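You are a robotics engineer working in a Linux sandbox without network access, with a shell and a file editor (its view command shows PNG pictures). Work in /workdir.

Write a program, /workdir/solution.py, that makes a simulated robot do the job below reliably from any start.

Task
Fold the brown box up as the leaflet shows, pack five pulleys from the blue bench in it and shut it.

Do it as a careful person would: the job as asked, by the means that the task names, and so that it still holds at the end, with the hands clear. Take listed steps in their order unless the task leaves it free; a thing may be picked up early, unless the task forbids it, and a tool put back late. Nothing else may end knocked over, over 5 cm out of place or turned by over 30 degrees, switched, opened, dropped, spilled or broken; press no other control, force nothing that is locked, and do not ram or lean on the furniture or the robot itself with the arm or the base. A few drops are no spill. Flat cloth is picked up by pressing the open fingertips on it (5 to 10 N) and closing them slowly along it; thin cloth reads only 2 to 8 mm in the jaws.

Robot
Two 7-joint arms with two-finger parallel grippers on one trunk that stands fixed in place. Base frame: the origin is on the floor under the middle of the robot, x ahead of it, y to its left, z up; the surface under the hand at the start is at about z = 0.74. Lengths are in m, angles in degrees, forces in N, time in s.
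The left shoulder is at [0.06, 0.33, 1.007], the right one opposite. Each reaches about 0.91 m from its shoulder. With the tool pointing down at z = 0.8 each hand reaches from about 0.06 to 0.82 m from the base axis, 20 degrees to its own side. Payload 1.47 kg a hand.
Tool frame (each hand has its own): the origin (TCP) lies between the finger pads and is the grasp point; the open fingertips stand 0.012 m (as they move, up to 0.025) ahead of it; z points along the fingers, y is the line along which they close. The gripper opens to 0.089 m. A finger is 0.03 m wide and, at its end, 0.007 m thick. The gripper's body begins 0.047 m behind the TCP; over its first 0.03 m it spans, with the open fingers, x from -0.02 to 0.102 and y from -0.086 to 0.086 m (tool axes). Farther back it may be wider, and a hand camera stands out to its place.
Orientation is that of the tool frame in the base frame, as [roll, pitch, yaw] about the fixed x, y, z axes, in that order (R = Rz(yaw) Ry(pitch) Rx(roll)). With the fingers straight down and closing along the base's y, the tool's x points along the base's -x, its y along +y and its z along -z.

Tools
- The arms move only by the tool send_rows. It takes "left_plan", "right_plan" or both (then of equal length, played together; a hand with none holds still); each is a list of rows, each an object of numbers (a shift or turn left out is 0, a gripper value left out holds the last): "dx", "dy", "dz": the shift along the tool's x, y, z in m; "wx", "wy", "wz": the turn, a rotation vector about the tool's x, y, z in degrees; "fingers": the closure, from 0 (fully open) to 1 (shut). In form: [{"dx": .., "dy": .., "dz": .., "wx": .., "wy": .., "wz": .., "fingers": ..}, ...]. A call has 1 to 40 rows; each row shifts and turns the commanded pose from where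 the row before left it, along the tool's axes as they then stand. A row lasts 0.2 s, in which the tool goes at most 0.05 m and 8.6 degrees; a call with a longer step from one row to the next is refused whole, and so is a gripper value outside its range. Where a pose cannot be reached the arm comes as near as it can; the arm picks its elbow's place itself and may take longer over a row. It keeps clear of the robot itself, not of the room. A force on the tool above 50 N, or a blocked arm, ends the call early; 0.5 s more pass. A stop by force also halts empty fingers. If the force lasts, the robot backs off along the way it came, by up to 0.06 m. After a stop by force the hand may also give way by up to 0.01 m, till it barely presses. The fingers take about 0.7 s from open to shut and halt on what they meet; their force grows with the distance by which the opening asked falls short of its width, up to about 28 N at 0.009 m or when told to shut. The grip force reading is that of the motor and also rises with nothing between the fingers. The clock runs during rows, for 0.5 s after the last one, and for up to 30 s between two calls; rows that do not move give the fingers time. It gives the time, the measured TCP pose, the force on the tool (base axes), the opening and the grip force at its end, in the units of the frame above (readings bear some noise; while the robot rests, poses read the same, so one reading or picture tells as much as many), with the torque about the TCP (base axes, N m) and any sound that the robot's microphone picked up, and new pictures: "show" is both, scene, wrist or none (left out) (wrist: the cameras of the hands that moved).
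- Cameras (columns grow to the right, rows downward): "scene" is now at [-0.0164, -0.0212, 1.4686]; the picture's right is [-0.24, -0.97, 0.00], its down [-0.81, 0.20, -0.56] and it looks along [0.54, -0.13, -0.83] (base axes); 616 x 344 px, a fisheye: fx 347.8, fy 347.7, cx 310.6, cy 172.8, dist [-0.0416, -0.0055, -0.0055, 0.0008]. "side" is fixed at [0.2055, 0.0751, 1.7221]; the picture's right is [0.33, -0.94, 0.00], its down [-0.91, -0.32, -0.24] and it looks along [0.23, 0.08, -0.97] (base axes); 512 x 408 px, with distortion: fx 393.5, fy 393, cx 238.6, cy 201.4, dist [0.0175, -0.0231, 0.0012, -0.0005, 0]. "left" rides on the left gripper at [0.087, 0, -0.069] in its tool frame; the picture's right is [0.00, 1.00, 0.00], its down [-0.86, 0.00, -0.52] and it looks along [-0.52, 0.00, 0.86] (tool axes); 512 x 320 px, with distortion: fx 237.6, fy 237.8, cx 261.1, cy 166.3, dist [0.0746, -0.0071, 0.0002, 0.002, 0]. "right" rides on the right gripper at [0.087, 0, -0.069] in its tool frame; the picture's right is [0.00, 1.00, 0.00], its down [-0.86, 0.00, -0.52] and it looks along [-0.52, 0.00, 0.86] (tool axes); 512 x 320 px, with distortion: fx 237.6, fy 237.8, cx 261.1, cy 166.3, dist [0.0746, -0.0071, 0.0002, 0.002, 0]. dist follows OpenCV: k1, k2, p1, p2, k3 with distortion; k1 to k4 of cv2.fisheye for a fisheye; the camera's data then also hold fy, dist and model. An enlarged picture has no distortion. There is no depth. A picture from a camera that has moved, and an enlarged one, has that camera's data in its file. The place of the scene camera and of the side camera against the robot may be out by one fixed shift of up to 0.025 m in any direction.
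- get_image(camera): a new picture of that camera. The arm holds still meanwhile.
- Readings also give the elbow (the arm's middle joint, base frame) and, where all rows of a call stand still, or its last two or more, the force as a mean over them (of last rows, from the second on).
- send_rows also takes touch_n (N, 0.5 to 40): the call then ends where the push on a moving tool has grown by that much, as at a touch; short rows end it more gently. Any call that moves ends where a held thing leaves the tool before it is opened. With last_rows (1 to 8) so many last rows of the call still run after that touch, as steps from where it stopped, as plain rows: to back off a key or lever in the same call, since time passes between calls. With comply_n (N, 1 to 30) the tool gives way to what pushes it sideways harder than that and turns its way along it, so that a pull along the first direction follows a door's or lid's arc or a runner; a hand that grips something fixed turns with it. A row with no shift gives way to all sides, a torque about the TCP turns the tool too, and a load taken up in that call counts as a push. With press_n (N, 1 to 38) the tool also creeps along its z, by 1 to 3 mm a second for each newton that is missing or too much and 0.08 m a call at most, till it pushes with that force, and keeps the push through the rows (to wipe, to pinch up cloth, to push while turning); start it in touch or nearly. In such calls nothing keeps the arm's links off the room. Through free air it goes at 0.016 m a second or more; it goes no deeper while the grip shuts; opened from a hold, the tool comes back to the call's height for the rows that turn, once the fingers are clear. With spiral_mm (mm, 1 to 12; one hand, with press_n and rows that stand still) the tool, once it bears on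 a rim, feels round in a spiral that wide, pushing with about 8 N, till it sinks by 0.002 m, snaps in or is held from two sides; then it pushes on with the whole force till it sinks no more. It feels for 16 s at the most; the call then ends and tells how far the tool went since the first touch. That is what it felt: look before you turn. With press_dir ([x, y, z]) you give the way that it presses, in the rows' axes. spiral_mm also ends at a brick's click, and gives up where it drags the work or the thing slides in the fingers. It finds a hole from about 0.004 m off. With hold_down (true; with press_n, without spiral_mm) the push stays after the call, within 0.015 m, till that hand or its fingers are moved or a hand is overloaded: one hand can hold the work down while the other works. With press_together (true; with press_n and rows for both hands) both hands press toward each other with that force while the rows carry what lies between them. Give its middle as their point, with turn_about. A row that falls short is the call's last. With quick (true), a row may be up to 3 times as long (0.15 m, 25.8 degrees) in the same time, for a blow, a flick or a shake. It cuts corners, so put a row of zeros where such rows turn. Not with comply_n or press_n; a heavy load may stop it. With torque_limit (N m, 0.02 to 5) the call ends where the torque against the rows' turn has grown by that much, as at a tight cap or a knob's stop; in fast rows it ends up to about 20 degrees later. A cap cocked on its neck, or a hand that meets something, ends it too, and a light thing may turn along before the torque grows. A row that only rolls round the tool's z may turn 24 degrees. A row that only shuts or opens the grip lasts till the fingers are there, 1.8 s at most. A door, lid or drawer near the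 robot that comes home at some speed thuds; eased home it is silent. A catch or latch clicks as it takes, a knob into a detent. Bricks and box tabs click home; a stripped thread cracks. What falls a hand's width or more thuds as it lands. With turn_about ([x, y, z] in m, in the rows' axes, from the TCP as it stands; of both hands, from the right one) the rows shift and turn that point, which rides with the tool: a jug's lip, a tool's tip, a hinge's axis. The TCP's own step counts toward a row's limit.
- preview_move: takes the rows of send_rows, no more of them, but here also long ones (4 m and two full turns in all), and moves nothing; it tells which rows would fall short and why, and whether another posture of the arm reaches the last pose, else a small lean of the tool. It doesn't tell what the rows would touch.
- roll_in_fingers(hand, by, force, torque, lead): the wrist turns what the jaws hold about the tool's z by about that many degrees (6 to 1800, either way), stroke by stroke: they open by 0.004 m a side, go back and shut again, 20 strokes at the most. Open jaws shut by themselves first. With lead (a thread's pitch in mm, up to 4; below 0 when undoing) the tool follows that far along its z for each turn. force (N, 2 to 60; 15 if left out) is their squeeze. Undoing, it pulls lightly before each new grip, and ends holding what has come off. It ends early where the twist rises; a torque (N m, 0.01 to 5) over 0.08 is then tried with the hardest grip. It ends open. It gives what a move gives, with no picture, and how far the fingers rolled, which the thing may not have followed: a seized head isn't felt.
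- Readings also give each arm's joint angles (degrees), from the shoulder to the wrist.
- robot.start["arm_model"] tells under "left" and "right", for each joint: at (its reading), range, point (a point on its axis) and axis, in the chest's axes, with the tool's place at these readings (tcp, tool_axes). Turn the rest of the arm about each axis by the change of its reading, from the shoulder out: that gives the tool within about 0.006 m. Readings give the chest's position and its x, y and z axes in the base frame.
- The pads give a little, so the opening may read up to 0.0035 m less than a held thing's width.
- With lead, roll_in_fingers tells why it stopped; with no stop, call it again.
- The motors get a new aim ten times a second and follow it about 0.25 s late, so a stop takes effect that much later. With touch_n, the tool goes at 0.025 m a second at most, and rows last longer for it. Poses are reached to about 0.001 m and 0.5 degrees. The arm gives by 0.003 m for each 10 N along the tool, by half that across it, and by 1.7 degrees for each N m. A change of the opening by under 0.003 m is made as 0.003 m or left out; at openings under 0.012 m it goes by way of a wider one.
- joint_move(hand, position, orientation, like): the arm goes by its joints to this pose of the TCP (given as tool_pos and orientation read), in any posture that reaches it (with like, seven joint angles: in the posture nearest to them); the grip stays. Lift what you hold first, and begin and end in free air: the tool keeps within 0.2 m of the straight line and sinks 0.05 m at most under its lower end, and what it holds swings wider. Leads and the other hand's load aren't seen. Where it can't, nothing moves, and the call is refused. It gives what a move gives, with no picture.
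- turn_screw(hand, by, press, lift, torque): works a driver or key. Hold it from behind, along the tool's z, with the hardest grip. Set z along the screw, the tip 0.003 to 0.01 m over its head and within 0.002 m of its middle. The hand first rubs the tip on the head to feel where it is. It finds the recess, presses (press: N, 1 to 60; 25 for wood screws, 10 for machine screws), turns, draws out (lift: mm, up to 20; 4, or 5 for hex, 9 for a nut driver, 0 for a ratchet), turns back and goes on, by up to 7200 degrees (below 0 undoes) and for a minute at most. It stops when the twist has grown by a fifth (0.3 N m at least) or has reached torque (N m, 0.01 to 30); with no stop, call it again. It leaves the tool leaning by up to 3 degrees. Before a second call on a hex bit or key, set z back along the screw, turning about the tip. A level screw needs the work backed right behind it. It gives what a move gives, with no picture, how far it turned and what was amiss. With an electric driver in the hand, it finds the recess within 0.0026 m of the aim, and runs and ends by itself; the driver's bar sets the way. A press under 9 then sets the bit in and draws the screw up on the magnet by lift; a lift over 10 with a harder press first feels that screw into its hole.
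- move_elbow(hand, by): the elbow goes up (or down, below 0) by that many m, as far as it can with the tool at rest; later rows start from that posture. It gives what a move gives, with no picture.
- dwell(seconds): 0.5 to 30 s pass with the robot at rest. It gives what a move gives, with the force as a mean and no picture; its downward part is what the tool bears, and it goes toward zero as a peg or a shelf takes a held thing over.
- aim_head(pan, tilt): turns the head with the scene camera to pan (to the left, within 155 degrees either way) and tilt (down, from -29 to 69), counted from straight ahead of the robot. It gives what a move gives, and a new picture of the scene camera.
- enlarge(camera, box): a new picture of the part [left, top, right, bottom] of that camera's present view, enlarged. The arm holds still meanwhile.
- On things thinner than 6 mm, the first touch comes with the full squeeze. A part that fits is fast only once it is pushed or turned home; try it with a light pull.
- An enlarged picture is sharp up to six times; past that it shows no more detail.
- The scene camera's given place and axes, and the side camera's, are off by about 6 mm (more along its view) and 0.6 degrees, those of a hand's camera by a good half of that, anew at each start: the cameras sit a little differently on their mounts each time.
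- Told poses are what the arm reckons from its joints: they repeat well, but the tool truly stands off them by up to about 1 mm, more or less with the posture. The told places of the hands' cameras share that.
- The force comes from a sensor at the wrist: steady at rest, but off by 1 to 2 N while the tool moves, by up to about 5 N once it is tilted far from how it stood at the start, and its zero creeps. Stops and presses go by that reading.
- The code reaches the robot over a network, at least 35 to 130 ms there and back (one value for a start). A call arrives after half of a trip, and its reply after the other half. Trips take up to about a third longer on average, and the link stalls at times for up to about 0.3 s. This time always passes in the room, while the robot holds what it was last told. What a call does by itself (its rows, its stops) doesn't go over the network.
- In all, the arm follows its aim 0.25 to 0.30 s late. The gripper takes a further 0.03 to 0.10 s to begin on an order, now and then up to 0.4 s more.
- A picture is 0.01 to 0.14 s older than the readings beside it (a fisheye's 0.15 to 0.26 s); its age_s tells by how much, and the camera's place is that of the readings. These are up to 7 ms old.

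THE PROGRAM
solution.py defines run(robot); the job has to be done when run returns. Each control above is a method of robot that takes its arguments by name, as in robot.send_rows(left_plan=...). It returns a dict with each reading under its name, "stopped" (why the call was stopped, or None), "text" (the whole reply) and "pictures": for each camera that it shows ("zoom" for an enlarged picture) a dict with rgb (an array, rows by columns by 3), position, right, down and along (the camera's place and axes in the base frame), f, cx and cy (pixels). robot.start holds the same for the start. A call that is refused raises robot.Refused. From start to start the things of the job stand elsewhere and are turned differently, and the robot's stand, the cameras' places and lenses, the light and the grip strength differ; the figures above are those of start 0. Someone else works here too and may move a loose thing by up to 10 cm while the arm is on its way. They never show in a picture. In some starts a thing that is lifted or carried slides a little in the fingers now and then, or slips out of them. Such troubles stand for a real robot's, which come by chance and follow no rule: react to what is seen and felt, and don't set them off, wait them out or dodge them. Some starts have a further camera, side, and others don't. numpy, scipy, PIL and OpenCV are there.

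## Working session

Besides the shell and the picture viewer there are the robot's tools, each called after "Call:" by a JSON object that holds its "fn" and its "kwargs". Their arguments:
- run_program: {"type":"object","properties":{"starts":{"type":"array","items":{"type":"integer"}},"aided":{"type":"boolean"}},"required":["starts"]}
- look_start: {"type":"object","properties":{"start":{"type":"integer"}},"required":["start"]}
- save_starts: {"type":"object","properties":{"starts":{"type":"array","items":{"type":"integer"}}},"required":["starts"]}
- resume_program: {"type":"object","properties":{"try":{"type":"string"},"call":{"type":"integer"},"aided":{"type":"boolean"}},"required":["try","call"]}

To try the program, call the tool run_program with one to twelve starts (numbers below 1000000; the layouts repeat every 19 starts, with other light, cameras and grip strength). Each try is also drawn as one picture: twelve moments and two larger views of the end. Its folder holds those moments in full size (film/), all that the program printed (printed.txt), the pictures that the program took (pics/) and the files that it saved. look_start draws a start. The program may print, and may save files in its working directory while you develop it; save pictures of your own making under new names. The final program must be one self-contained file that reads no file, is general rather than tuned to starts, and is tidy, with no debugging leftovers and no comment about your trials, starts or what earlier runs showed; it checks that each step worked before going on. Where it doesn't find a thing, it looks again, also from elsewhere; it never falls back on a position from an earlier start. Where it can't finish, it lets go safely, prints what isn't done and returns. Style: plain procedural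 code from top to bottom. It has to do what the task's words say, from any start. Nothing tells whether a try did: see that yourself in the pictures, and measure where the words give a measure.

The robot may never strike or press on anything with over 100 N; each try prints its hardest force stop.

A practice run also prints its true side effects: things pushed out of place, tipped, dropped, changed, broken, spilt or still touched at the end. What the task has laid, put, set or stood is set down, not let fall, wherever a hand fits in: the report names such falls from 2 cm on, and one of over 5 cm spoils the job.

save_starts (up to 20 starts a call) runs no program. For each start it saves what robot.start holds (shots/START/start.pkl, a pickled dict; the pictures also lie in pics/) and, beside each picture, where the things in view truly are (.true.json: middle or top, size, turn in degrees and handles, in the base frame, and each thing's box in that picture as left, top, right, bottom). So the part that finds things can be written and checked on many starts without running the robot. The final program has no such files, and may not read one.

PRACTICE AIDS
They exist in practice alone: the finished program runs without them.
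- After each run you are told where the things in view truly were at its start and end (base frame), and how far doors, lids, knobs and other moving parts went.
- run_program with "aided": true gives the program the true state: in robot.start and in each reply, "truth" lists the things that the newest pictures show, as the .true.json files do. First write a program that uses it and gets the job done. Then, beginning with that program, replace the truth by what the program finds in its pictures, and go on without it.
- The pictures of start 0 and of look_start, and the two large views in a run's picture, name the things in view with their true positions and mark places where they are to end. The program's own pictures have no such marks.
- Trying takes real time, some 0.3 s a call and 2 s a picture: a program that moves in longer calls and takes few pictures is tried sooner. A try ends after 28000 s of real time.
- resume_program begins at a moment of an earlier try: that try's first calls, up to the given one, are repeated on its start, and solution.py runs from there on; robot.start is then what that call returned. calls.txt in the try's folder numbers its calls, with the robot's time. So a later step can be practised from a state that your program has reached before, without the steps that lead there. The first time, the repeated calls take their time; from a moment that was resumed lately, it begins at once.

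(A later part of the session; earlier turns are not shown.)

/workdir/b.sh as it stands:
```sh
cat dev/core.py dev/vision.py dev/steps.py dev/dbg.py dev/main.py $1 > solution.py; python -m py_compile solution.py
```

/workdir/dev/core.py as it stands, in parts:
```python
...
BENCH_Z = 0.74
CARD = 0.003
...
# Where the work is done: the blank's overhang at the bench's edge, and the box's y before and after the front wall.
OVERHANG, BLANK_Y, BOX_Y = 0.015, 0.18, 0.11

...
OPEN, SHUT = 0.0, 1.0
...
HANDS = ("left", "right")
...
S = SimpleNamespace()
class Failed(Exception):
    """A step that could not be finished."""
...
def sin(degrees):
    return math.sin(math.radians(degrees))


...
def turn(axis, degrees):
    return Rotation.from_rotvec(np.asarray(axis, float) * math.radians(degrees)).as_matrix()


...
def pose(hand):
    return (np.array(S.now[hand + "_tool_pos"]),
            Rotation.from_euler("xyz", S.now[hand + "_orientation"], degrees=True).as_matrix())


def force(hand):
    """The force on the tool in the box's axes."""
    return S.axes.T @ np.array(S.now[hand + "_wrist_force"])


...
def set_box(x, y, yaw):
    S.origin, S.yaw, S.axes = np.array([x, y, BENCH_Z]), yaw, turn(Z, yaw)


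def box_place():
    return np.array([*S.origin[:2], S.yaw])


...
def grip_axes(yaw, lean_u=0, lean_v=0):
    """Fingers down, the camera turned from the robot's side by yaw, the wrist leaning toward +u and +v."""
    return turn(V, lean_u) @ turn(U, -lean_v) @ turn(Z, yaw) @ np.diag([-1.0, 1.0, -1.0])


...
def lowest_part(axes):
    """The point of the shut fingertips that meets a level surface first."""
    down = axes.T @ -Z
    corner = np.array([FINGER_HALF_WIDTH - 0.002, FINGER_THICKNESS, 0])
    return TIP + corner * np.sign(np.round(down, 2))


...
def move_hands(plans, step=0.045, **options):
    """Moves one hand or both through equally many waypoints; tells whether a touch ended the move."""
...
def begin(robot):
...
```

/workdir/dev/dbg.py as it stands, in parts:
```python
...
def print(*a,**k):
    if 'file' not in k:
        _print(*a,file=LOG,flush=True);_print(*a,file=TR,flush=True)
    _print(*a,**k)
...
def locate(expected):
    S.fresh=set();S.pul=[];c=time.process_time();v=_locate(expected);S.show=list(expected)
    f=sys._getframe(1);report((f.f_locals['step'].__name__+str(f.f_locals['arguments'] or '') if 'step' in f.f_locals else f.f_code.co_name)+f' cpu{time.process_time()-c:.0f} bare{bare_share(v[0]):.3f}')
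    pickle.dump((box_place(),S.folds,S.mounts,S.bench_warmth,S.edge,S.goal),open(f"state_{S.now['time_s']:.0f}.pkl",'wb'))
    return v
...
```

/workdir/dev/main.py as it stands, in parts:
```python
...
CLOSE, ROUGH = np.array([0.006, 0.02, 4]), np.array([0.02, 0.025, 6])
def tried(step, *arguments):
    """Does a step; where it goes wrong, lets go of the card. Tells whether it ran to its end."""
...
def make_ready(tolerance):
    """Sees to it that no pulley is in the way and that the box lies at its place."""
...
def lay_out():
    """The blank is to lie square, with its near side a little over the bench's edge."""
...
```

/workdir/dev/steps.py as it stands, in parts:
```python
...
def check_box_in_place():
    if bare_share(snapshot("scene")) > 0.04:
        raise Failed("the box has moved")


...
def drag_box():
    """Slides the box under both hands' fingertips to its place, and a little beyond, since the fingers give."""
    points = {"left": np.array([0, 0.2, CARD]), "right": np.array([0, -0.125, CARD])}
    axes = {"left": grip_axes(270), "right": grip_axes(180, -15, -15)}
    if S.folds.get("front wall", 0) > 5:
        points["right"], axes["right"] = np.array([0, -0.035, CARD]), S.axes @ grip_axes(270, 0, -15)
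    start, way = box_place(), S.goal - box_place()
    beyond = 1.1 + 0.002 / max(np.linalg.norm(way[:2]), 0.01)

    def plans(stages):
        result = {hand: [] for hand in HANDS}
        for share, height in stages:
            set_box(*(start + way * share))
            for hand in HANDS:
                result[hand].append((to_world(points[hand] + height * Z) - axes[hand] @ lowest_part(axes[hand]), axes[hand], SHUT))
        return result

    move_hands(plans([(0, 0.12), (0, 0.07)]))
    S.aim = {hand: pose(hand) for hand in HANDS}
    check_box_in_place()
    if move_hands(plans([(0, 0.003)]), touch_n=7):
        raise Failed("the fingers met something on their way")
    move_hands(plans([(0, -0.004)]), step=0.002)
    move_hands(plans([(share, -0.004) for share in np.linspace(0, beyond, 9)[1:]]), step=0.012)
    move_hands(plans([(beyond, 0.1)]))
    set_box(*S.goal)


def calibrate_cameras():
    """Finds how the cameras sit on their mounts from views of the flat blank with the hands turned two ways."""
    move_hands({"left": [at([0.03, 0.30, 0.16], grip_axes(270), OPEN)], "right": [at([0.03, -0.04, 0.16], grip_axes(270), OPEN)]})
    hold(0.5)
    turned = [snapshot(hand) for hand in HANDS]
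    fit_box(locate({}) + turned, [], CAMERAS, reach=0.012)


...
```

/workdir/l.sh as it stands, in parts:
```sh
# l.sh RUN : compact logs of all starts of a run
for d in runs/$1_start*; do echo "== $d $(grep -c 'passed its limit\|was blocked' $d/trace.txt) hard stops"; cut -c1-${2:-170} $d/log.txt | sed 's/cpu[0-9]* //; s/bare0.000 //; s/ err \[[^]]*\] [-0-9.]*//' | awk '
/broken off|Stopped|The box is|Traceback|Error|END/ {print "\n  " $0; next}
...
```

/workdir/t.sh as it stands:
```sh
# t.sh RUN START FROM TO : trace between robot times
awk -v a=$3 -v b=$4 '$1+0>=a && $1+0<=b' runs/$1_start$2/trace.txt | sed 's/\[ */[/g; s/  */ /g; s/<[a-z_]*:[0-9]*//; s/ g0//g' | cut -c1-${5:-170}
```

```bash
cd /workdir && cat runs/054_start24/log.txt | cut -c1-150; grep -n "drag_box" runs/054_start24/trace.txt | sed 's/\[ */[/g; s/  */ /g; s/<[a-z_]*:[0-9]*//; s/ g0//g' | cut -c1-170 | head -40; for s in 20 22 25 26 27 29; do echo == $s; grep "make_ready\|calibrated\|found\|score_far\|fold_side" runs/054_start$s/log.txt | cut -c1-130; done
```

```text
found t16 box [519. 237.] 7.9 err [3.6 1.6] -0.1
make_ready cpu0 bare0.000 t70 box [519. 237.] 7.9 err [3.6 1.4] -0.1
make_ready cpu0 bare0.000 t89 box [457. 181.] 1.0 err [3.2 1.3] -0.0
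calibrate_cameras cpu0 bare0.000 t98 box [457. 181.] 0.9 err [3.1 1.3] -0.1
calibrated 0.325 t98 box [454. 179.] 1.3 err [ 0.2 -0. ] 0.3
score_far_side cpu1 bare0.000 t132 box [456. 179.] 2.2 err [0.7 1.1] 0.2 fs=15/5
fold_side(-1,) cpu1 bare0.000 t173 box [458. 179.] 2.3 err [-0.2  0.5] 0.3 ns=-0/0 nfe=2/0 nbe=-0/0 fs=15/15
make_ready cpu0 bare0.000 t190 box [457. 178.] 2.2 err [-0. -0.] 0.2
make_ready cpu0 bare0.000 t206 box [457. 179.] 1.8 err [0.2 0. ] -0.2
fold_side(-1,) cpu1 bare0.000 t245 box [459. 179.] 2.3 err [-0.1  0.8] 0.3 ns=-0/0 nfe=1/0 nbe=0/0 fs=15/15
make_ready cpu0 bare0.000 t263 box [456. 180.] 1.5 err [0.4 0. ] 0.5
fold_side(-1,) cpu2 bare0.000 t302 box [458. 180.] 1.8 err [ 0.3 -0.2] -0.2 ns=87/85 nfe=-12/-12 nbe=-11/-12 fs=15/15
fold_side(1,) cpu1 bare0.000 t343 box [459. 182.] 2.0 err [0.3 0.3] 0.0 ns=85/85 fs=86/85 ffe=-11/-9 fbe=-10/-9
fold_back_ear(1,) cpu1 bare0.000 t378 box [460. 183.] 2.0 err [0.1 0.6] 0.0 ns=86/85 fs=82/81 fbe=90/87
fold_back_ear(-1,) cpu1 bare0.000 t413 box [461. 184.] 2.0 err [ 1.1 -0. ] -0.0 ns=85/82 nbe=87/87 fs=82/81
fold_front_ear(1,) cpu1 bare0.000 t456 box [458. 184.] 1.1 err [-0.1 -0.5] 0.1 ns=84/82 fs=82/85 ffe=86/88
fold_front_ear(-1,) cpu1 bare0.000 t496 box [461. 185.] 1.8 err [0.2 0. ] -0.2 ns=88/86 nfe=85/87 fs=83/85
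score_front_wall cpu1 bare0.000 t538 box [462. 187.] 2.4 err [0.6 1.1] 0.4 fw=20/20 ns=88 fs=83
roll_front_wall cpu3 bare0.000 t601 box [462. 188.] 3.5 err [0.6 0.8] 0.5 fw=89/90 wt=82/80 iw=99/99
seat_tabs cpu1 bare0.000 t617 box [462. 188.] 3.3 err [1.  0.1] 0.3 fw=89/89
make_ready cpu0 bare0.000 t634 box [452. 109.] 0.3 err [0.5 0.3] 0.3
score_back_wall cpu1 bare0.000 t677 box [452. 110.] 0.6 err [-0.2 -0.6] 0.6 bw=18/19
raise_lid cpu2 bare0.000 t769 box [454. 111.] 0.6 err [ 1.1 -0.2] 0.6 bw=9 fl=39/38 nwg=50/51 fwg=53/52
crease_wing(1,) cpu1 bare0.000 t808 box [453. 111.] 0.6 err [ 0.9 -0.6] 0.6 bw=11/10 fwg=96/92
crease_wing(-1,) cpu1 bare0.000 t846 box [453. 111.] 0.6 err [ 0.9 -0.5] 0.6 bw=11/11 nwg=97/95
crease_flap cpu1 bare0.000 t885 box [453. 111.] 0.6 err [ 0.8 -0.8] 0.6 bw=11/11 fl=59/59 nwg=97/95 fwg=96/92
pack_pulleys cpu0 bare0.000 t984 box [453. 111.] 0.6 err [ 1.  -0.8] 0.6
shut_lid cpu3 bare0.000 t1052 box [453. 107.] 0.2 err [ 0.7 -0.2] 0.2 bw=87/87 lid=91/93 fl=86/87
The box is folded, packed and shut.
DONE
42:74.2 drag_box:764 l [0.4 200.9 72.3] F[0.1 -0.3 0.1] r [12.7 -121.4 77.5] F[-0.2 0. -0.5] 
44:78.5 drag_box:767 l [-0.2 199.8 6.2] F[0.2 -0.3 -0.1] r [14.2 -119.9 12.1] F[-0.1 0.6 -0.1] 
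45:80.0 drag_box:769 l [0.1 199.8 2.5] F[-2.8 -0.7 6.8] r [14.2 -119.4 7.4] F[0.4 -0.8 3.2] 
46:83.9 drag_box:770 l [2.8 201.5 2.6] F[1.2 1.8 5.8] r [14. -116.3 7.4] F[1. 1.1 3.5] 
47:85.3 drag_box:771 l [-0.7 199.6 103.5] F[0.2 -0.3 -0.1] r [12.3 -117.9 109. ] F[-0.3 -0. -0.6] 
91:178.4 drag_box:764 l [0.5 199.6 72.6] F[0.5 -0. 0.1] r [10.7 -119.5 77.2] F[-0.4 0.3 -0.1] 
93:181.9 drag_box:767 l [-0.4 199.9 6. ] F[-0.2 -0.3 0. ] r [12.4 -118.7 11. ] F[0. 0.2 -0.3] 
94:183.4 drag_box:769 l [-0.2 199.8 2.3] F[-3.5 -0.5 9.7] r [12.6 -119. 7.1] F[-1.6 -1.3 4.6] 
95:185.7 drag_box:770 l [1.1 199.2 2.3] F[-1.6 -1.7 9. ] r [13.8 -118. 7.7] F[1.8 0.3 3.4] 
96:186.9 drag_box:771 l [-0.4 200.2 102.7] F[0.3 -0.6 0.1] r [12.5 -118.8 109. ] F[0.1 -0.5 -0.1] 
100:194.6 drag_box:764 l [-0.1 200.2 73.6] F[0.3 -0.2 -0.1] r [12.6 -119.4 76.8] F[-0.5 0.1 -0.3] 
102:198.1 drag_box:767 l [-0.5 200. 5.8] F[0.1 -0.2 0. ] r [12.4 -119.5 10.8] F[-0.4 0.1 -0.3] 
103:199.6 drag_box:769 l [-0.3 199.7 2.5] F[-4. -0.6 9.5] r [12. -119.1 7.2] F[-1.2 -1.6 4.4] 
104:201.9 drag_box:770 l [1.1 198.6 2.5] F[-2. -2.6 9. ] r [14.3 -118.5 7.6] F[1.7 -0.5 2.9] 
105:203.2 drag_box:771 l [-1.4 200.3 102.3] F[-0.1 -0.7 -0.1] r [11.3 -118.7 108.8] F[-0.2 0.3 0.1] 
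126:250.6 drag_box:764 l [-0.6 199.1 72.1] F[0.2 -0.9 0. ] r [12. -118.9 77.5] F[-0.5 0. -0.5] 
128:254.1 drag_box:767 l [0.3 199.7 6.7] F[0.1 -0.3 0. ] r [12.9 -119.2 10.9] F[-0.3 0.3 -0.7] 
129:255.6 drag_box:769 l [0.6 199.7 2.5] F[-2.5 -0.9 7.2] r [12.7 -118.4 6.9] F[-1.6 -1.3 5. ] 
130:257.9 drag_box:770 l [2.8 199.9 2.6] F[0. -1.4 6.1] r [14.6 -117.8 7.3] F[2.2 0.5 4.2] 
131:259.3 drag_box:771 l [0. 200.5 103.4] F[-0.1 -0.7 -0.3] r [11.9 -117.9 108.5] F[-0.5 0.2 -0.2] 
305:621.7 drag_box:764 l [-0.1 200.8 72.9] F[0.3 -0.4 0. ] r [1.2 -21. 77. ] F[0. 0.5 -0.8] 
307:625.2 drag_box:767 l [0.1 199.9 6.2] F[0.3 -0.6 -0.2] r [0.3 -22.8 8.9] F[0. 0.4 -0.2] 
308:626.7 drag_box:769 l [-0.1 200. 2.4] F[-2.2 -0.5 6.8] r [0.5 -22.6 6.8] F[-2.5 -2.1 7.4] 
309:629.0 drag_box:770 l [1.5 202.1 2.4] F[0.1 3.1 6.2] r [0.3 -20.8 6.8] F[0.1 1.7 8.1] 
310:630.3 drag_box:771 l [-1.7 199.8 102.6] F[0.5 -0.3 -0.5] r [-1.2 -23.5 105.4] F[-0.1 0.3 -0.8] 
== 20
found t15 box [445. 196.] -20.2 err [2.9 1.1] -0.2
make_ready cpu0 bare0.000 t64 box [446. 196.] -20.2 err [3.  1.1] -0.2
make_ready cpu1 bare0.000 t81 box [414. 182.] -5.8 err [3.5 1. ] 0.2
calibrated 0.277 t90 box [412. 182.] -6.0 err [1.7 0.1] -0.0
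make_ready cpu0 bare0.000 t107 box [403. 181.] -0.9 err [1.5 0.2] 0.1
score_far_side cpu1 bare0.000 t141 box [406. 181.] -0.5 err [1.4 1. ] -0.5 fs=14/5
fold_side(-1,) cpu3 bare0.000 t178 box [408. 181.] -0.5 err [1.4 1.4] -0.5 ns=89/88 nfe=-18/-19 nbe=-19/-19 fs=14/14
fold_side(1,) cpu1 bare0.000 t218 box [408. 181.] -0.4 err [1.7 0.5] -0.4 ns=87/88 fs=87/85 ffe=-13/-11 fbe=-13/-11
make_ready cpu0 bare0.000 t500 box [405. 108.] 0.3 err [1.3 0.3] 0.3
== 22
found t15 box [554. 212.] -15.0 err [-0.4  0.7] -0.0
make_ready cpu0 bare0.000 t48 box [554. 212.] -15.0 err [-0.3  0.7] -0.0
make_ready cpu1 bare0.000 t66 box [454. 183.] -4.2 err [0.2 1.2] -0.2
calibrated 0.322 t75 box [454. 182.] -4.0 err [0.3 0.5] -0.0
make_ready cpu0 bare0.000 t91 box [450. 180.] -0.7 err [-0.5 -0.2] 0.3
score_far_side cpu1 bare0.000 t123 box [452. 181.] -0.1 err [0.1 1.4] -0.1 fs=15/5
fold_side(-1,) cpu3 bare0.000 t161 box [453. 181.] -0.1 err [-0.4  0.5] -0.1 ns=87/86 nfe=-11/-12 nbe=-12/-12 fs=15/15
fold_side(1,) cpu1 bare0.000 t202 box [454. 182.] 0.0 err [0.8 0.4] 0.0 ns=85/86 fs=89/85 ffe=-13/-12 fbe=-13/-12
make_ready cpu0 bare0.000 t482 box [450. 110.] 0.0 err [-0.1  0.1] 0.0
== 25
found t15 box [521. 245.] -6.5 err [-1.7  2.5] -0.5
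make_ready cpu0 bare0.000 t49 box [521. 246.] -6.5 err [-1.8  3.2] -0.5
make_ready cpu0 bare0.000 t66 box [446. 181.] -1.4 err [-1.5  2.3] -0.4
calibrated 0.319 t74 box [448. 179.] -1.3 err [0.7 0.3] -0.3
score_far_side cpu1 bare0.000 t106 box [451. 180.] -0.7 err [0.2 3. ] 0.3 fs=14/5
fold_side(-1,) cpu2 bare0.000 t145 box [452. 179.] -0.6 err [0.6 1.7] 0.4 ns=88/86 nfe=-12/-13 nbe=-13/-13 fs=15/15
fold_side(1,) cpu1 bare0.000 t185 box [453. 180.] -0.3 err [0.4 1.1] -0.3 ns=87/86 fs=88/85 ffe=-12/-12 fbe=2/-12
make_ready cpu0 bare0.000 t463 box [451. 111.] -0.0 err [1.3 1. ] -0.0
== 26
found t15 box [536. 130.] -2.9 err [0.8 1.5] 0.1
make_ready cpu0 bare0.000 t35 box [450. 185.] -1.4 err [0.6 3.3] -0.4
calibrated 0.324 t43 box [449. 183.] -1.3 err [-0.  1.] -0.3
score_far_side cpu1 bare0.000 t76 box [451. 182.] -0.6 err [-0.4  1.9] 0.4 fs=15/5
fold_side(-1,) cpu2 bare0.000 t113 box [453. 182.] -0.5 err [0.3 1.5] 0.5 ns=85/86 nfe=-16/-15 nbe=-15/-15 fs=14/15
fold_side(1,) cpu1 bare0.000 t153 box [454. 183.] -0.4 err [0.1 0.8] 0.6 ns=85/86 fs=86/85 ffe=-13/-11 fbe=-13/-11
make_ready cpu0 bare0.000 t426 box [451. 109.] 0.1 err [0.3 0.7] 0.1
== 27
found t16 box [541. 276.] 7.6 err [0.6 0.2] 1.6
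make_ready cpu0 bare0.000 t80 box [541. 276.] 7.6 err [0.5 0.2] 1.6
make_ready cpu0 bare0.000 t98 box [459. 180.] -0.2 err [ 2.5 -1.7] 1.8
calibrated 0.326 t106 box [456. 180.] -1.8 err [-0.3 -1.4] 0.2
make_ready cpu0 bare0.000 t122 box [448. 180.] -0.4 err [-0.6 -1.3] 0.6
score_far_side cpu1 bare0.000 t155 box [450. 179.] 0.3 err [-0.1 -0.1] 0.3 fs=15/5
fold_side(-1,) cpu3 bare0.000 t193 box [452. 179.] 0.4 err [-0.9 -0.6] 0.4 ns=85/86 nfe=-12/-12 nbe=-12/-12 fs=14/15
fold_side(1,) cpu1 bare0.000 t234 box [452. 181.] 0.5 err [-0.4 -0.7] 0.5 ns=85/86 fs=82/85 ffe=-9/-11 fbe=1/-11
make_ready cpu0 bare0.000 t511 box [450. 110.] 0.1 err [-0.6 -1. ] 0.1
== 29
found t15 box [490. 222.] -20.7 err [0.1 2.7] -0.7
make_ready cpu0 bare0.000 t63 box [490. 222.] -20.7 err [0.3 2.5] -0.7
make_ready cpu0 bare0.000 t82 box [450. 183.] -2.7 err [-0.2  2.4] -0.7
calibrated 0.323 t92 box [450. 180.] -2.2 err [-0.3 -0.2] -0.2
score_far_side cpu1 bare0.000 t126 box [453. 181.] -2.1 err [-0.9  1.2] -0.1 fs=14/5
fold_side(-1,) cpu2 bare0.000 t164 box [454. 180.] -2.1 err [-0.4  0.8] -0.1 ns=86/86 nfe=-12/-12 nbe=-11/-12 fs=14/14
fold_side(1,) cpu1 bare0.000 t204 box [456. 181.] -2.0 err [0.  0.7] -0.0 ns=86/86 fs=85/85 ffe=-12/-12 fbe=-11/-12
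make_ready cpu0 bare0.000 t484 box [450. 111.] -0.6 err [ 0.  -0.7] 0.4
```

```bash
cd /workdir && cp -r dev old/dev_ctx6 && python - <<'E'
import re
p='dev/steps.py';s=open(p).read()
old=s[s.index('    move_hands(plans([(0, -0.004)]), step=0.002)\n'):s.index('    move_hands(plans([(beyond, 0.1)]))')]
new='''    move_hands(plans([(0, -0.004)]), step=0.002)
    for share in (0, min(0.004 / stretch, 0.5)):
        for hand in HANDS:
            points[hand][2] -= np.clip(0.0005 * (11 - force(hand)[2]), -0.003, 0.004)
        move_hands(plans([(share, -0.004)]), step=0.002)
    move_hands(plans([(share, -0.004) for share in np.linspace(share, beyond, 9)[1:]]), step=0.012)
    move_hands(plans([(beyond, 0.1)]))
'''
s=s.replace(old+'    move_hands(plans([(beyond, 0.1)]))\n',new)
s=s.replace('''    beyond = 1.1 + 0.002 / max(np.linalg.norm(way[:2]), 0.01)
''','''    stretch = max(np.linalg.norm(way[:2]), 0.16 * abs(sin(way[2])), 0.004)
    beyond = 1 + 0.002 / stretch
''')
open(p,'w').write(s)
p='dev/core.py';s=open(p).read()
s=s.replace('OVERHANG, BLANK_Y, BOX_Y = 0.015,','OVERHANG, BLANK_Y, BOX_Y = 0.019,')
open(p,'w').write(s)
E
cat > dev/m3.py <<'E'

def run(robot):
    begin(robot)
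    lay_out()
    make_ready(CLOSE)
    print('DONE')
    for d in ([0.006,0,0],[0,0,3],[-0.005,0,-3],[0,0.01,-4],[0,0,4]):
        S.goal=box_place()+d
        print('goal',S.goal)
        tried(drag_box);locate({})
E
sh b.sh dev/m3.py; sed -n '/^def drag_box/,/^def calib/p' dev/steps.py
```

```text
def drag_box():
    """Slides the box under both hands' fingertips to its place, and a little beyond, since the fingers give."""
    points = {"left": np.array([0, 0.2, CARD]), "right": np.array([0, -0.125, CARD])}
    axes = {"left": grip_axes(270), "right": grip_axes(180, -15, -15)}
    if S.folds.get("front wall", 0) > 5:
        points["right"], axes["right"] = np.array([0, -0.035, CARD]), S.axes @ grip_axes(270, 0, -15)
    start, way = box_place(), S.goal - box_place()
    stretch = max(np.linalg.norm(way[:2]), 0.16 * abs(sin(way[2])), 0.004)
    beyond = 1 + 0.002 / stretch

    def plans(stages):
        result = {hand: [] for hand in HANDS}
        for share, height in stages:
            set_box(*(start + way * share))
            for hand in HANDS:
                result[hand].append((to_world(points[hand] + height * Z) - axes[hand] @ lowest_part(axes[hand]), axes[hand], SHUT))
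        return result

    move_hands(plans([(0, 0.12), (0, 0.07)]))
    S.aim = {hand: pose(hand) for hand in HANDS}
    check_box_in_place()
    if move_hands(plans([(0, 0.003)]), touch_n=7):
        raise Failed("the fingers met something on their way")
    move_hands(plans([(0, -0.004)]), step=0.002)
    for share in (0, min(0.004 / stretch, 0.5)):
        for hand in HANDS:
            points[hand][2] -= np.clip(0.0005 * (11 - force(hand)[2]), -0.003, 0.004)
        move_hands(plans([(share, -0.004)]), step=0.002)
    move_hands(plans([(share, -0.004) for share in np.linspace(share, beyond, 9)[1:]]), step=0.012)
    move_hands(plans([(beyond, 0.1)]))
    set_box(*S.goal)


def calibrate_cameras():
```

Call:
{"fn": "run_program", "kwargs": {"starts": [21,24,20], "aided": true}}

```text
start 21: the program ran to its end; ended at 203 s after 139 calls; force stops 0; side effects: none; picture: runs/055_start21/film.png
truly, at the start (base frame, m): brown box middle [0.5, 0.101, 0.742], turned 27.0 degrees; pulley middle [0.379, -0.123, 0.749], turned -23.0 degrees; brown box inside top [0.499, 0.102, 0.743], turned 27.0 degrees; pulley middle [0.417, -0.206, 0.749], turned 17.0 degrees; pulley middle [0.293, -0.195, 0.749], turned -74.0 degrees; pulley middle [0.319, -0.034, 0.749], turned -79.0 degrees; pulley middle [0.505, -0.21, 0.749], turned -13.0 degrees; brown box back wall middle [0.446, 0.209, 0.741], turned to 0.0 degrees (shut 90.0, open 0.0); brown box left back ear middle [0.343, 0.156, 0.741], turned to 0.0 degrees (shut 90.0, open 0.0); brown box left side middle [0.396, 0.049, 0.742], turned to -0.0 degrees (shut 90.0, open 0.0); brown box right back ear middle [0.549, 0.26, 0.741], turned to 0.0 degrees (shut 90.0, open 0.0); brown box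 lid middle [0.394, 0.312, 0.741], turned to 0.0 degrees (shut 90.0, open 0.0); brown box right side middle [0.603, 0.152, 0.742], turned to 0.0 degrees (shut 90.0, open 0.0); brown box left lid wing middle [0.298, 0.268, 0.741], turned to 0.0 degrees (shut 90.0, open 0.0); brown box front wall middle [0.554, -0.007, 0.742], turned to -0.0 degrees (shut 90.0, open 0.0); brown box right lid wing middle [0.487, 0.362, 0.742], turned to 0.0 degrees (shut 90.0, open 0.0)
truly, at the end (base frame, m): brown box middle [0.354, 0.196, 0.742], turned 1.0 degrees; pulley middle [0.293, -0.096, 0.749], turned -58.0 degrees; brown box inside top [0.354, 0.198, 0.743], turned 1.0 degrees; pulley middle [0.417, -0.206, 0.749], turned 17.0 degrees; pulley middle [0.293, -0.195, 0.749], turned -74.0 degrees; pulley middle [0.505, -0.21, 0.749], turned -13.0 degrees; pulley middle [0.379, -0.123, 0.749], turned -23.0 degrees; brown box right lid wing middle [0.457, 0.437, 0.742], turned to 0.1 degrees (shut 90.0, open 0.0); brown box inner wall middle [0.356, 0.021, 0.742], turned to -0.0 degrees (shut 90.0, open 0.0); brown box lid middle [0.351, 0.433, 0.741], turned to 0.0 degrees (shut 90.0, open 0.0); brown box right front ear middle [0.471, 0.075, 0.742], turned to 0.0 degrees (shut 90.0, open 0.0); brown box wall top middle [0.355, 0.048, 0.742], turned to 0.1 degrees (shut 90.0, open 0.0); brown box right back ear middle [0.468, 0.318, 0.742], turned to 0.0 degrees (shut 90.0, open 0.0); brown box front wall middle [0.355, 0.076, 0.742], turned to -0.0 degrees (shut 90.0, open 0.0); brown box back wall middle [0.352, 0.317, 0.742], turned to -0.0 degrees (shut 90.0, open 0.0); brown box lid flap middle [0.35, 0.544, 0.742], turned to 0.0 degrees (shut 90.0, open 0.0)
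truly, parts that move: brown box back wall turns from 90 (shut) to 0 (open) degrees: 0 at the start, 0 to 0 on the way, -0 at the end; brown box left back ear turns from 90 (shut) to 0 (open) degrees: 0 at the start, 0 to 0 on the way, 0 at the end; brown box left side turns from 90 (shut) to 0 (open) degrees: -0 at the start, -0 to -0 on the way, -0 at the end; brown box right back ear turns from 90 (shut) to 0 (open) degrees: 0 at the start, 0 to 0 on the way, 0 at the end; brown box lid turns from 90 (shut) to 0 (open) degrees: 0 at the start, 0 to 0 on the way, 0 at the end; brown box right side turns from 90 (shut) to 0 (open) degrees: 0 at the start, 0 to 0 on the way, 0 at the end; brown box left lid wing turns from 90 (shut) to 0 (open) degrees: 0 at the start, 0 to 0 on the way, 0 at the end; brown box front wall turns from 90 (shut) to 0 (open) degrees: -0 at the start, -0 to -0 on the way, -0 at the end
DONE
goal [0.3519 0.1803 1.1371]
goal [0.353  0.1817 4.1327]
goal [0.3497 0.1831 0.3457]
goal [ 0.352   0.1935 -2.8174]
goal [0.3523 0.1953 1.6595]

start 24: the program ran to its end; ended at 208 s after 135 calls; force stops 0; side effects: none; picture: runs/055_start24/film.png
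truly, at the start (base frame, m): brown box middle [0.516, 0.236, 0.741], turned 8.0 degrees; pulley middle [0.511, -0.056, 0.749], turned -33.0 degrees; brown box inside top [0.516, 0.238, 0.743], turned 8.0 degrees; pulley middle [0.63, -0.045, 0.749], turned -23.0 degrees; pulley middle [0.403, -0.162, 0.749], turned -40.0 degrees; pulley middle [0.595, -0.16, 0.749], turned -51.0 degrees; pulley middle [0.412, -0.067, 0.749], turned -58.0 degrees; brown box left side middle [0.402, 0.22, 0.741], turned to 0.0 degrees (shut 90.0, open 0.0); brown box back wall middle [0.499, 0.356, 0.741], turned to -0.0 degrees (shut 90.0, open 0.0); brown box left back ear middle [0.385, 0.339, 0.741], turned to 0.0 degrees (shut 90.0, open 0.0); brown box front wall middle [0.533, 0.117, 0.741], turned to -0.0 degrees (shut 90.0, open 0.0); brown box right side middle [0.631, 0.253, 0.741], turned to 0.0 degrees (shut 90.0, open 0.0); brown box left front ear middle [0.419, 0.099, 0.741], turned to -0.0 degrees (shut 90.0, open 0.0); brown box wall top middle [0.537, 0.09, 0.741], turned to -0.0 degrees (shut 90.0, open 0.0); brown box right back ear middle [0.614, 0.372, 0.741], turned to 0.0 degrees (shut 90.0, open 0.0); brown box inner wall middle [0.541, 0.063, 0.741], turned to 0.0 degrees (shut 90.0, open 0.0)
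truly, at the end (base frame, m): brown box middle [0.456, 0.194, 0.742], turned -1.0 degrees; pulley middle [0.508, -0.147, 0.749], turned 18.0 degrees; brown box inside top [0.456, 0.196, 0.743], turned -1.0 degrees; pulley middle [0.47, -0.222, 0.749], turned 6.0 degrees; pulley middle [0.363, -0.24, 0.749], turned -58.0 degrees; pulley middle [0.595, -0.16, 0.749], turned -51.0 degrees; pulley middle [0.403, -0.162, 0.749], turned -40.0 degrees; brown box right lid wing middle [0.566, 0.432, 0.742], turned to 0.0 degrees (shut 90.0, open 0.0); brown box lid middle [0.46, 0.43, 0.741], turned to 0.0 degrees (shut 90.0, open 0.0); brown box right front ear middle [0.569, 0.07, 0.742], turned to 0.0 degrees (shut 90.0, open 0.0); brown box inner wall middle [0.453, 0.019, 0.742], turned to -0.0 degrees (shut 90.0, open 0.0); brown box wall top middle [0.453, 0.046, 0.742], turned to 0.1 degrees (shut 90.0, open 0.0); brown box right back ear middle [0.573, 0.312, 0.742], turned to 0.0 degrees (shut 90.0, open 0.0); brown box front wall middle [0.454, 0.073, 0.741], turned to -0.0 degrees (shut 90.0, open 0.0); brown box back wall middle [0.458, 0.315, 0.741], turned to -0.0 degrees (shut 90.0, open 0.0); brown box lid flap middle [0.462, 0.541, 0.742], turned to 0.0 degrees (shut 90.0, open 0.0)
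truly, parts that move: brown box left side turns from 90 (shut) to 0 (open) degrees: 0 at the start, 0 to 0 on the way, 0 at the end; brown box back wall turns from 90 (shut) to 0 (open) degrees: -0 at the start, -0 to -0 on the way, -0 at the end; brown box left back ear turns from 90 (shut) to 0 (open) degrees: 0 at the start, 0 to 0 on the way, 0 at the end; brown box front wall turns from 90 (shut) to 0 (open) degrees: -0 at the start, -0 to -0 on the way, -0 at the end; brown box right side turns from 90 (shut) to 0 (open) degrees: 0 at the start, 0 to 0 on the way, 0 at the end; brown box left front ear turns from 90 (shut) to 0 (open) degrees: -0 at the start, -0 to -0 on the way, 0 at the end; brown box wall top turns from 90 (shut) to 0 (open) degrees: -0 at the start, -0 to 0.1 on the way, 0.1 at the end; brown box right back ear turns from 90 (shut) to 0 (open) degrees: 0 at the start, 0 to 0 on the way, 0 at the end
DONE
goal [ 0.4537  0.1807 -0.0255]
goal [0.4548 0.1818 2.7697]
goal [ 0.4515  0.1831 -1.0084]
goal [ 0.4546  0.1932 -3.9719]
goal [0.4552 0.1934 0.4012]

start 20: the program ran to its end; ended at 219 s after 147 calls; force stops 0; side effects: none; picture: runs/055_start20/film.png
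truly, at the start (base frame, m): brown box middle [0.443, 0.195, 0.741], turned -20.0 degrees; pulley middle [0.318, -0.03, 0.749], turned -91.0 degrees; brown box inside top [0.444, 0.196, 0.743], turned -20.0 degrees; pulley middle [0.444, -0.073, 0.749], turned -38.0 degrees; pulley middle [0.35, -0.138, 0.749], turned -98.0 degrees; pulley middle [0.517, -0.19, 0.749], turned -2.0 degrees; pulley middle [0.526, -0.076, 0.749], turned -10.0 degrees; brown box back wall middle [0.485, 0.308, 0.741], turned to -0.0 degrees (shut 90.0, open 0.0); brown box left back ear middle [0.376, 0.347, 0.741], turned to 0.0 degrees (shut 90.0, open 0.0); brown box right back ear middle [0.593, 0.268, 0.741], turned to 0.0 degrees (shut 90.0, open 0.0); brown box left side middle [0.334, 0.235, 0.741], turned to 0.0 degrees (shut 90.0, open 0.0); brown box right side middle [0.551, 0.155, 0.741], turned to 0.0 degrees (shut 90.0, open 0.0); brown box lid middle [0.524, 0.416, 0.741], turned to 0.0 degrees (shut 90.0, open 0.0); brown box front wall middle [0.401, 0.081, 0.741], turned to -0.0 degrees (shut 90.0, open 0.0); brown box left lid wing middle [0.426, 0.456, 0.741], turned to 0.0 degrees (shut 90.0, open 0.0); brown box right lid wing middle [0.625, 0.383, 0.741], turned to 0.0 degrees (shut 90.0, open 0.0)
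truly, at the end (base frame, m): brown box middle [0.41, 0.195, 0.742], turned -4.0 degrees; pulley middle [0.433, -0.155, 0.749], turned -131.0 degrees; brown box inside top [0.41, 0.197, 0.743], turned -4.0 degrees; pulley middle [0.585, -0.136, 0.749], turned -78.0 degrees; pulley middle [0.604, -0.215, 0.749], turned -53.0 degrees; pulley middle [0.517, -0.19, 0.749], turned -2.0 degrees; pulley middle [0.35, -0.138, 0.749], turned -98.0 degrees; brown box right lid wing middle [0.531, 0.427, 0.742], turned to 0.0 degrees (shut 90.0, open 0.0); brown box lid middle [0.425, 0.431, 0.741], turned to 0.0 degrees (shut 90.0, open 0.0); brown box right front ear middle [0.517, 0.065, 0.742], turned to 0.0 degrees (shut 90.0, open 0.0); brown box inner wall middle [0.398, 0.02, 0.742], turned to -0.0 degrees (shut 90.0, open 0.0); brown box wall top middle [0.4, 0.047, 0.742], turned to 0.1 degrees (shut 90.0, open 0.0); brown box right back ear middle [0.533, 0.307, 0.742], turned to 0.0 degrees (shut 90.0, open 0.0); brown box front wall middle [0.402, 0.074, 0.742], turned to 0.0 degrees (shut 90.0, open 0.0); brown box back wall middle [0.417, 0.315, 0.742], turned to -0.0 degrees (shut 90.0, open 0.0); brown box lid flap middle [0.432, 0.541, 0.742], turned to 0.0 degrees (shut 90.0, open 0.0)
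truly, parts that move: brown box back wall turns from 90 (shut) to 0 (open) degrees: -0 at the start, -0 to -0 on the way, -0 at the end; brown box left back ear turns from 90 (shut) to 0 (open) degrees: 0 at the start, 0 to 0 on the way, 0 at the end; brown box right back ear turns from 90 (shut) to 0 (open) degrees: 0 at the start, 0 to 0 on the way, 0 at the end; brown box left side turns from 90 (shut) to 0 (open) degrees: 0 at the start, 0 to 0 on the way, 0 at the end; brown box right side turns from 90 (shut) to 0 (open) degrees: 0 at the start, 0 to 0 on the way, 0 at the end; brown box lid turns from 90 (shut) to 0 (open) degrees: 0 at the start, 0 to 0 on the way, 0 at the end; brown box front wall turns from 90 (shut) to 0 (open) degrees: -0 at the start, -0 to -0 on the way, 0 at the end; brown box left lid wing turns from 90 (shut) to 0 (open) degrees: 0 at the start, 0 to 0 on the way, 0 at the end
DONE
goal [ 0.4092  0.1808 -2.4818]
goal [0.4095 0.1822 0.2908]
goal [ 0.406   0.1825 -3.6778]
goal [ 0.4083  0.193  -6.8556]
goal [ 0.4092  0.194  -2.6098]
```

```bash
cd /workdir && for s in 21 24 20; do cut -c1-120 runs/055_start$s/log.txt | sed 's/cpu[0-9]* bare[0-9.]* //'; done;  grep "drag_box" runs/055_start21/trace.txt | sed 's/\[ */[/g; s/  */ /g; s/<[a-z_]*:[0-9]*//; s/ g0//g' | cut -c1-170 | grep -v ":765\|:768" | head -34
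```

```text
found t15 box [504. 100.] 26.6 err [ 4.7 -0.7] -0.4
make_ready t32 box [504. 100.] 26.6 err [ 4.5 -0.8] -0.4
make_ready t53 box [377. 175.] 6.5 err [ 4.7 -1.2] 0.5
calibrate_cameras t62 box [377. 175.] 6.5 err [ 4.8 -1. ] 0.5
calibrated 0.232 t62 box [373. 176.] 6.6 err [ 0.6 -0.7] 0.6
make_ready t81 box [353. 179.] 3.1 err [ 0.8 -0.1] 0.1
make_ready t98 box [348. 180.] 1.9 err [0.1 0. ] -0.1
make_ready t116 box [345. 180.] 1.1 err [-0.1  0.3] 0.1
DONE
goal [0.3519 0.1803 1.1371]
run t133 box [352. 181.] 1.1 err [-0.  -0.3] 0.1
goal [0.353  0.1817 4.1327]
run t151 box [354. 183.] 3.3 err [0.7 0.1] 0.3
goal [0.3497 0.1831 0.3457]
run t168 box [352. 183.] 1.2 err [ 0.  -0.5] 0.2
goal [ 0.352   0.1935 -2.8174]
run t185 box [352. 195.] -2.3 err [0.3 0.3] -0.3
goal [0.3523 0.1953 1.6595]
run t203 box [353. 196.] 0.8 err [-0.1  0.2] -0.2
found t15 box [519. 237.] 7.9 err [3.6 1.5] -0.1
make_ready t66 box [519. 237.] 7.9 err [3.7 1.4] -0.1
make_ready t87 box [457. 185.] 0.7 err [3.  1.2] -0.3
calibrate_cameras t96 box [456. 185.] 0.6 err [3.  1.3] -0.4
calibrated 0.325 t96 box [453. 183.] 1.0 err [-0.  -0.2] -0.0
make_ready t115 box [447. 180.] -0.0 err [-0.3 -0.3] -0.0
DONE
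goal [ 0.4537  0.1807 -0.0255]
run t133 box [454. 181.] -0.2 err [-0.2 -0.2] -0.2
goal [0.4548 0.1818 2.7697]
run t152 box [456. 183.] 2.0 err [0.5 0.1] -0.0
goal [ 0.4515  0.1831 -1.0084]
run t170 box [454. 183.] 0.0 err [0.6 0.2] 0.0
goal [ 0.4546  0.1932 -3.9719]
run t189 box [455. 193.] -3.6 err [ 0.2 -0.6] 0.4
goal [0.4552 0.1934 0.4012]
run t207 box [456. 193.] -0.9 err [ 0.2 -0.1] 0.1
found t15 box [445. 196.] -20.3 err [2.7 1.3] -0.3
make_ready t64 box [445. 196.] -20.3 err [2.8 1.1] -0.3
make_ready t84 box [411. 183.] -5.6 err [3.5 1.1] 0.4
calibrate_cameras t93 box [411. 182.] -5.6 err [3.2 0.9] 0.4
calibrated 0.277 t93 box [409. 181.] -5.8 err [ 1.5 -0. ] 0.2
make_ready t112 box [403. 181.] -2.7 err [1.8 1. ] 0.3
make_ready t130 box [403. 180.] -2.5 err [1.2 0.8] -0.5
DONE
goal [ 0.4092  0.1808 -2.4818]
run t148 box [409. 182.] -2.7 err [1.5 0.2] 0.3
goal [0.4095 0.1822 0.2908]
run t166 box [411. 182.] -0.7 err [1.  0.5] 0.3
goal [ 0.406   0.1825 -3.6778]
run t184 box [408. 183.] -2.9 err [1.3 0. ] 0.1
goal [ 0.4083  0.193  -6.8556]
run t201 box [409. 193.] -6.6 err [1.2 1. ] 0.4
goal [ 0.4092  0.194  -2.6098]
run t219 box [411. 195.] -3.9 err [1.3 0.3] 0.1
41.0 drag_box:770 l [0.4 199.1 2.8] F[-4. 2.7 11.1] r [13.8 -125.1 8.4] F[-1.7 -0.8 7. ] 
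41.7 drag_box:774 l [0.4 199.1 2.8] F[-4.1 2.5 10.7] r [13.9 -125.1 8.2] F[-3.4 -1.2 10.4] 
42.9 drag_box:774 l [1.4 196.7 3. ] F[-3.2 -2.3 9.4] r [17.3 -127.4 8.4] F[1.5 -3.6 8.6] 
48.3 drag_box:775 l [3.8 199.4 2.7] F[0.9 -3.1 11.1] r [16.9 -117.9 8. ] F[4.9 -1.4 9. ] 
49.7 drag_box:776 l [-0.2 200.2 101.9] F[0.2 0.1 -0.4] r [10.7 -119.3 104.8] F[0.4 0.3 -0.7] 
71.7 drag_box:770 l [0.6 200.1 2.6] F[-2.9 -0.3 10.6] r [12.9 -119.9 7.9] F[-0.7 -1.9 5.2] 
72.7 drag_box:774 l [0.6 200.1 2.6] F[-2.5 -0.1 10. ] r [12.9 -119.9 7.6] F[-2.8 -3.5 11. ] 
73.8 drag_box:774 l [2. 199.6 2.6] F[-2. -2.6 13. ] r [17.3 -120.1 8. ] F[4.5 -2.7 7.3] 
76.0 drag_box:775 l [4. 200.1 2.8] F[1.4 -2.7 9.8] r [16.1 -116.9 7.8] F[4.3 -0.3 6.8] 
77.4 drag_box:776 l [-1.4 200.4 101.6] F[0.2 0.3 -0.3] r [10.6 -119.1 106. ] F[0.4 0.3 -0.2] 
89.3 drag_box:770 l [0.5 199.6 2.9] F[-3.1 -0.3 10.4] r [12.1 -118.9 7.5] F[-2.3 -2.6 6.9] 
90.3 drag_box:774 l [0.5 199.7 2.9] F[-4.1 -0.3 13.7] r [12.1 -118.9 7.3] F[-3.7 -4.2 11.3] 
91.7 drag_box:774 l [1.1 199.5 3. ] F[-2.1 -0. 7.8] r [17.3 -118.8 7.7] F[4.9 -1.4 7.6] 
93.8 drag_box:775 l [1.8 199.7 2.9] F[-0.4 0.2 7.1] r [16.7 -117.2 7.6] F[4.9 -0.1 7. ] 
95.2 drag_box:776 l [-0.3 199.4 103.1] F[-0.3 -0.1 -0.3] r [11.8 -119.4 105.6] F[0.3 -0.2 -0.7] 
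107.0 drag_box:770 l [0.5 199.8 2.6] F[-4.8 -0.3 11.6] r [11.5 -119.1 7.6] F[-1.6 -2.5 7. ] 
107.8 drag_box:774 l [0.7 199.9 2.6] F[-4.3 0. 11.2] r [11.7 -119.1 7.4] F[-2.8 -4.3 11.5] 
109.0 drag_box:774 l [0.9 199.9 2.6] F[-4.4 0.2 11.7] r [16.8 -118.9 7.6] F[4.4 -3.9 9.3] 
111.2 drag_box:775 l [1.6 200.3 2.8] F[-3.4 0.7 11. ] r [17.3 -117.1 7.9] F[5.1 -0.2 7.7] 
112.4 drag_box:776 l [0.2 199.6 103.4] F[-0. 0.1 0.3] r [11.6 -118.4 105.6] F[0. -0.1 0. ] 
124.3 drag_box:770 l [0.4 200.4 2.8] F[-4.5 -0.6 11.3] r [12.4 -118. 7.6] F[-1.8 -3.2 7.8] 
125.1 drag_box:774 l [0.6 200.5 2.8] F[-4.1 -0.3 11.3] r [12.4 -118. 7.5] F[-2.2 -3.7 9.7] 
126.1 drag_box:774 l [0. 200.8 2.8] F[-4.5 2.4 11.4] r [11.4 -117.2 7.4] F[-4. -2.9 11. ] 
128.3 drag_box:775 l [-0. 201.2 2.7] F[-4.8 2.3 11.1] r [10.9 -116.6 7.2] F[-4.2 -3.9 11.9] 
129.8 drag_box:776 l [-0.6 199.5 103.1] F[-0.1 0.1 -0.3] r [11.9 -118.5 105.4] F[0. 0.1 -0.7] 
141.7 drag_box:770 l [1. 199.9 2.7] F[-4.4 -0.9 11.2] r [12.1 -118.1 7.9] F[-0.7 -2.4 5.7] 
142.8 drag_box:774 l [1.3 200.1 2.7] F[-3.6 0.1 10.2] r [12.4 -118. 7.8] F[-2. -3.8 10.3] 
144.0 drag_box:774 l [4.9 200.4 2.9] F[3.2 1. 6.7] r [11.8 -117.7 7.7] F[-4.6 -3.2 12. ] 
146.2 drag_box:775 l [4.7 200.4 2.8] F[3.4 2.1 6.1] r [11.5 -116.7 7.5] F[-4.9 -2.1 11.2] 
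147.4 drag_box:776 l [-0.1 199.8 102.3] F[-0.3 0.4 -0.3] r [11.7 -118.9 105.4] F[0.3 -0.2 -0.4] 
159.2 drag_box:770 l [0.2 199.7 2.7] F[-5. 0.1 12.3] r [11.8 -118.7 7.5] F[-1.3 -3.1 7.8] 
159.9 drag_box:774 l [0.2 199.7 2.7] F[-3.7 0.3 9.4] r [11.7 -118.6 7.3] F[-2.3 -3.8 10.1] 
161.1 drag_box:774 l [-1. 200.4 2.8] F[-5.9 0.8 13. ] r [16.4 -117.9 7.5] F[5.2 -1.9 8.7] 
163.3 drag_box:775 l [-0.3 200.9 2.9] F[-5. 1.5 11.8] r [15.5 -116.2 7.5] F[5.1 -1.5 7.8] 
```

```bash
cd /workdir && python - <<'E'
p='dev/steps.py';s=open(p).read()
old=s[s.index('def drag_box():'):s.index('def calibrate_cameras():')]
new='''def drag_box():
    """Slides the box to its place under both hands' fingertips. The hand with the longer way presses harder, lest it slip."""
    points = {"left": np.array([0, 0.2, CARD]), "right": np.array([0, -0.125, CARD])}
    axes = {"left": grip_axes(270), "right": grip_axes(180, -15, -15)}
    if S.folds.get("front wall", 0) > 5:
        points["right"], axes["right"] = np.array([0, -0.035, CARD]), S.axes @ grip_axes(270, 0, -15)
    tracks = {hand: np.array([turn(Z, yaw) @ points[hand] + [x, y, BENCH_Z] - axes[hand] @ lowest_part(axes[hand])
                              for x, y, yaw in np.linspace(box_place(), S.goal, 9)]) for hand in HANDS}
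    ways = {hand: np.linalg.norm(track[-1] - track[0]) for hand, track in tracks.items()}
    leads = {hand: np.zeros(3) for hand in HANDS}

    def follow(stages, height, **options):
        return move_hands({hand: [(point + leads[hand] + height * Z, axes[hand], SHUT) for point in tracks[hand][stages]] for hand in HANDS}, **options)

    follow([0], 0.12)
    follow([0], 0.07)
    S.aim = {hand: pose(hand) for hand in HANDS}
    check_box_in_place()
    if follow([0], 0.003, touch_n=7):
        raise Failed("the fingers met something on their way")
    follow([0], -0.003, step=0.002)
    for last, stages in ((0, [0]), (0, [1]), (1, [2, 3]), (3, [4, 5]), (5, [6, 7, 8]), (8, [8]), (8, [8])):
        for hand in HANDS:
            lag = tracks[hand][last] - pose(hand)[0]
            lag[2] = 0.0005 * (force(hand)[2] - 4 - 8 * ways[hand] / max(ways.values()))
            leads[hand] += np.clip(0.8 * lag, -0.003, 0.003)
        follow(stages, -0.003, step=0.01)
    leads = {hand: np.zeros(3) for hand in HANDS}
    follow([8], 0.002, step=0.002)
    follow([8], 0.1)
    set_box(*S.goal)


'''
s=s.replace(old,new)
open(p,'w').write(s)
E
sh b.sh dev/m3.py
```

```text
(no output)
```

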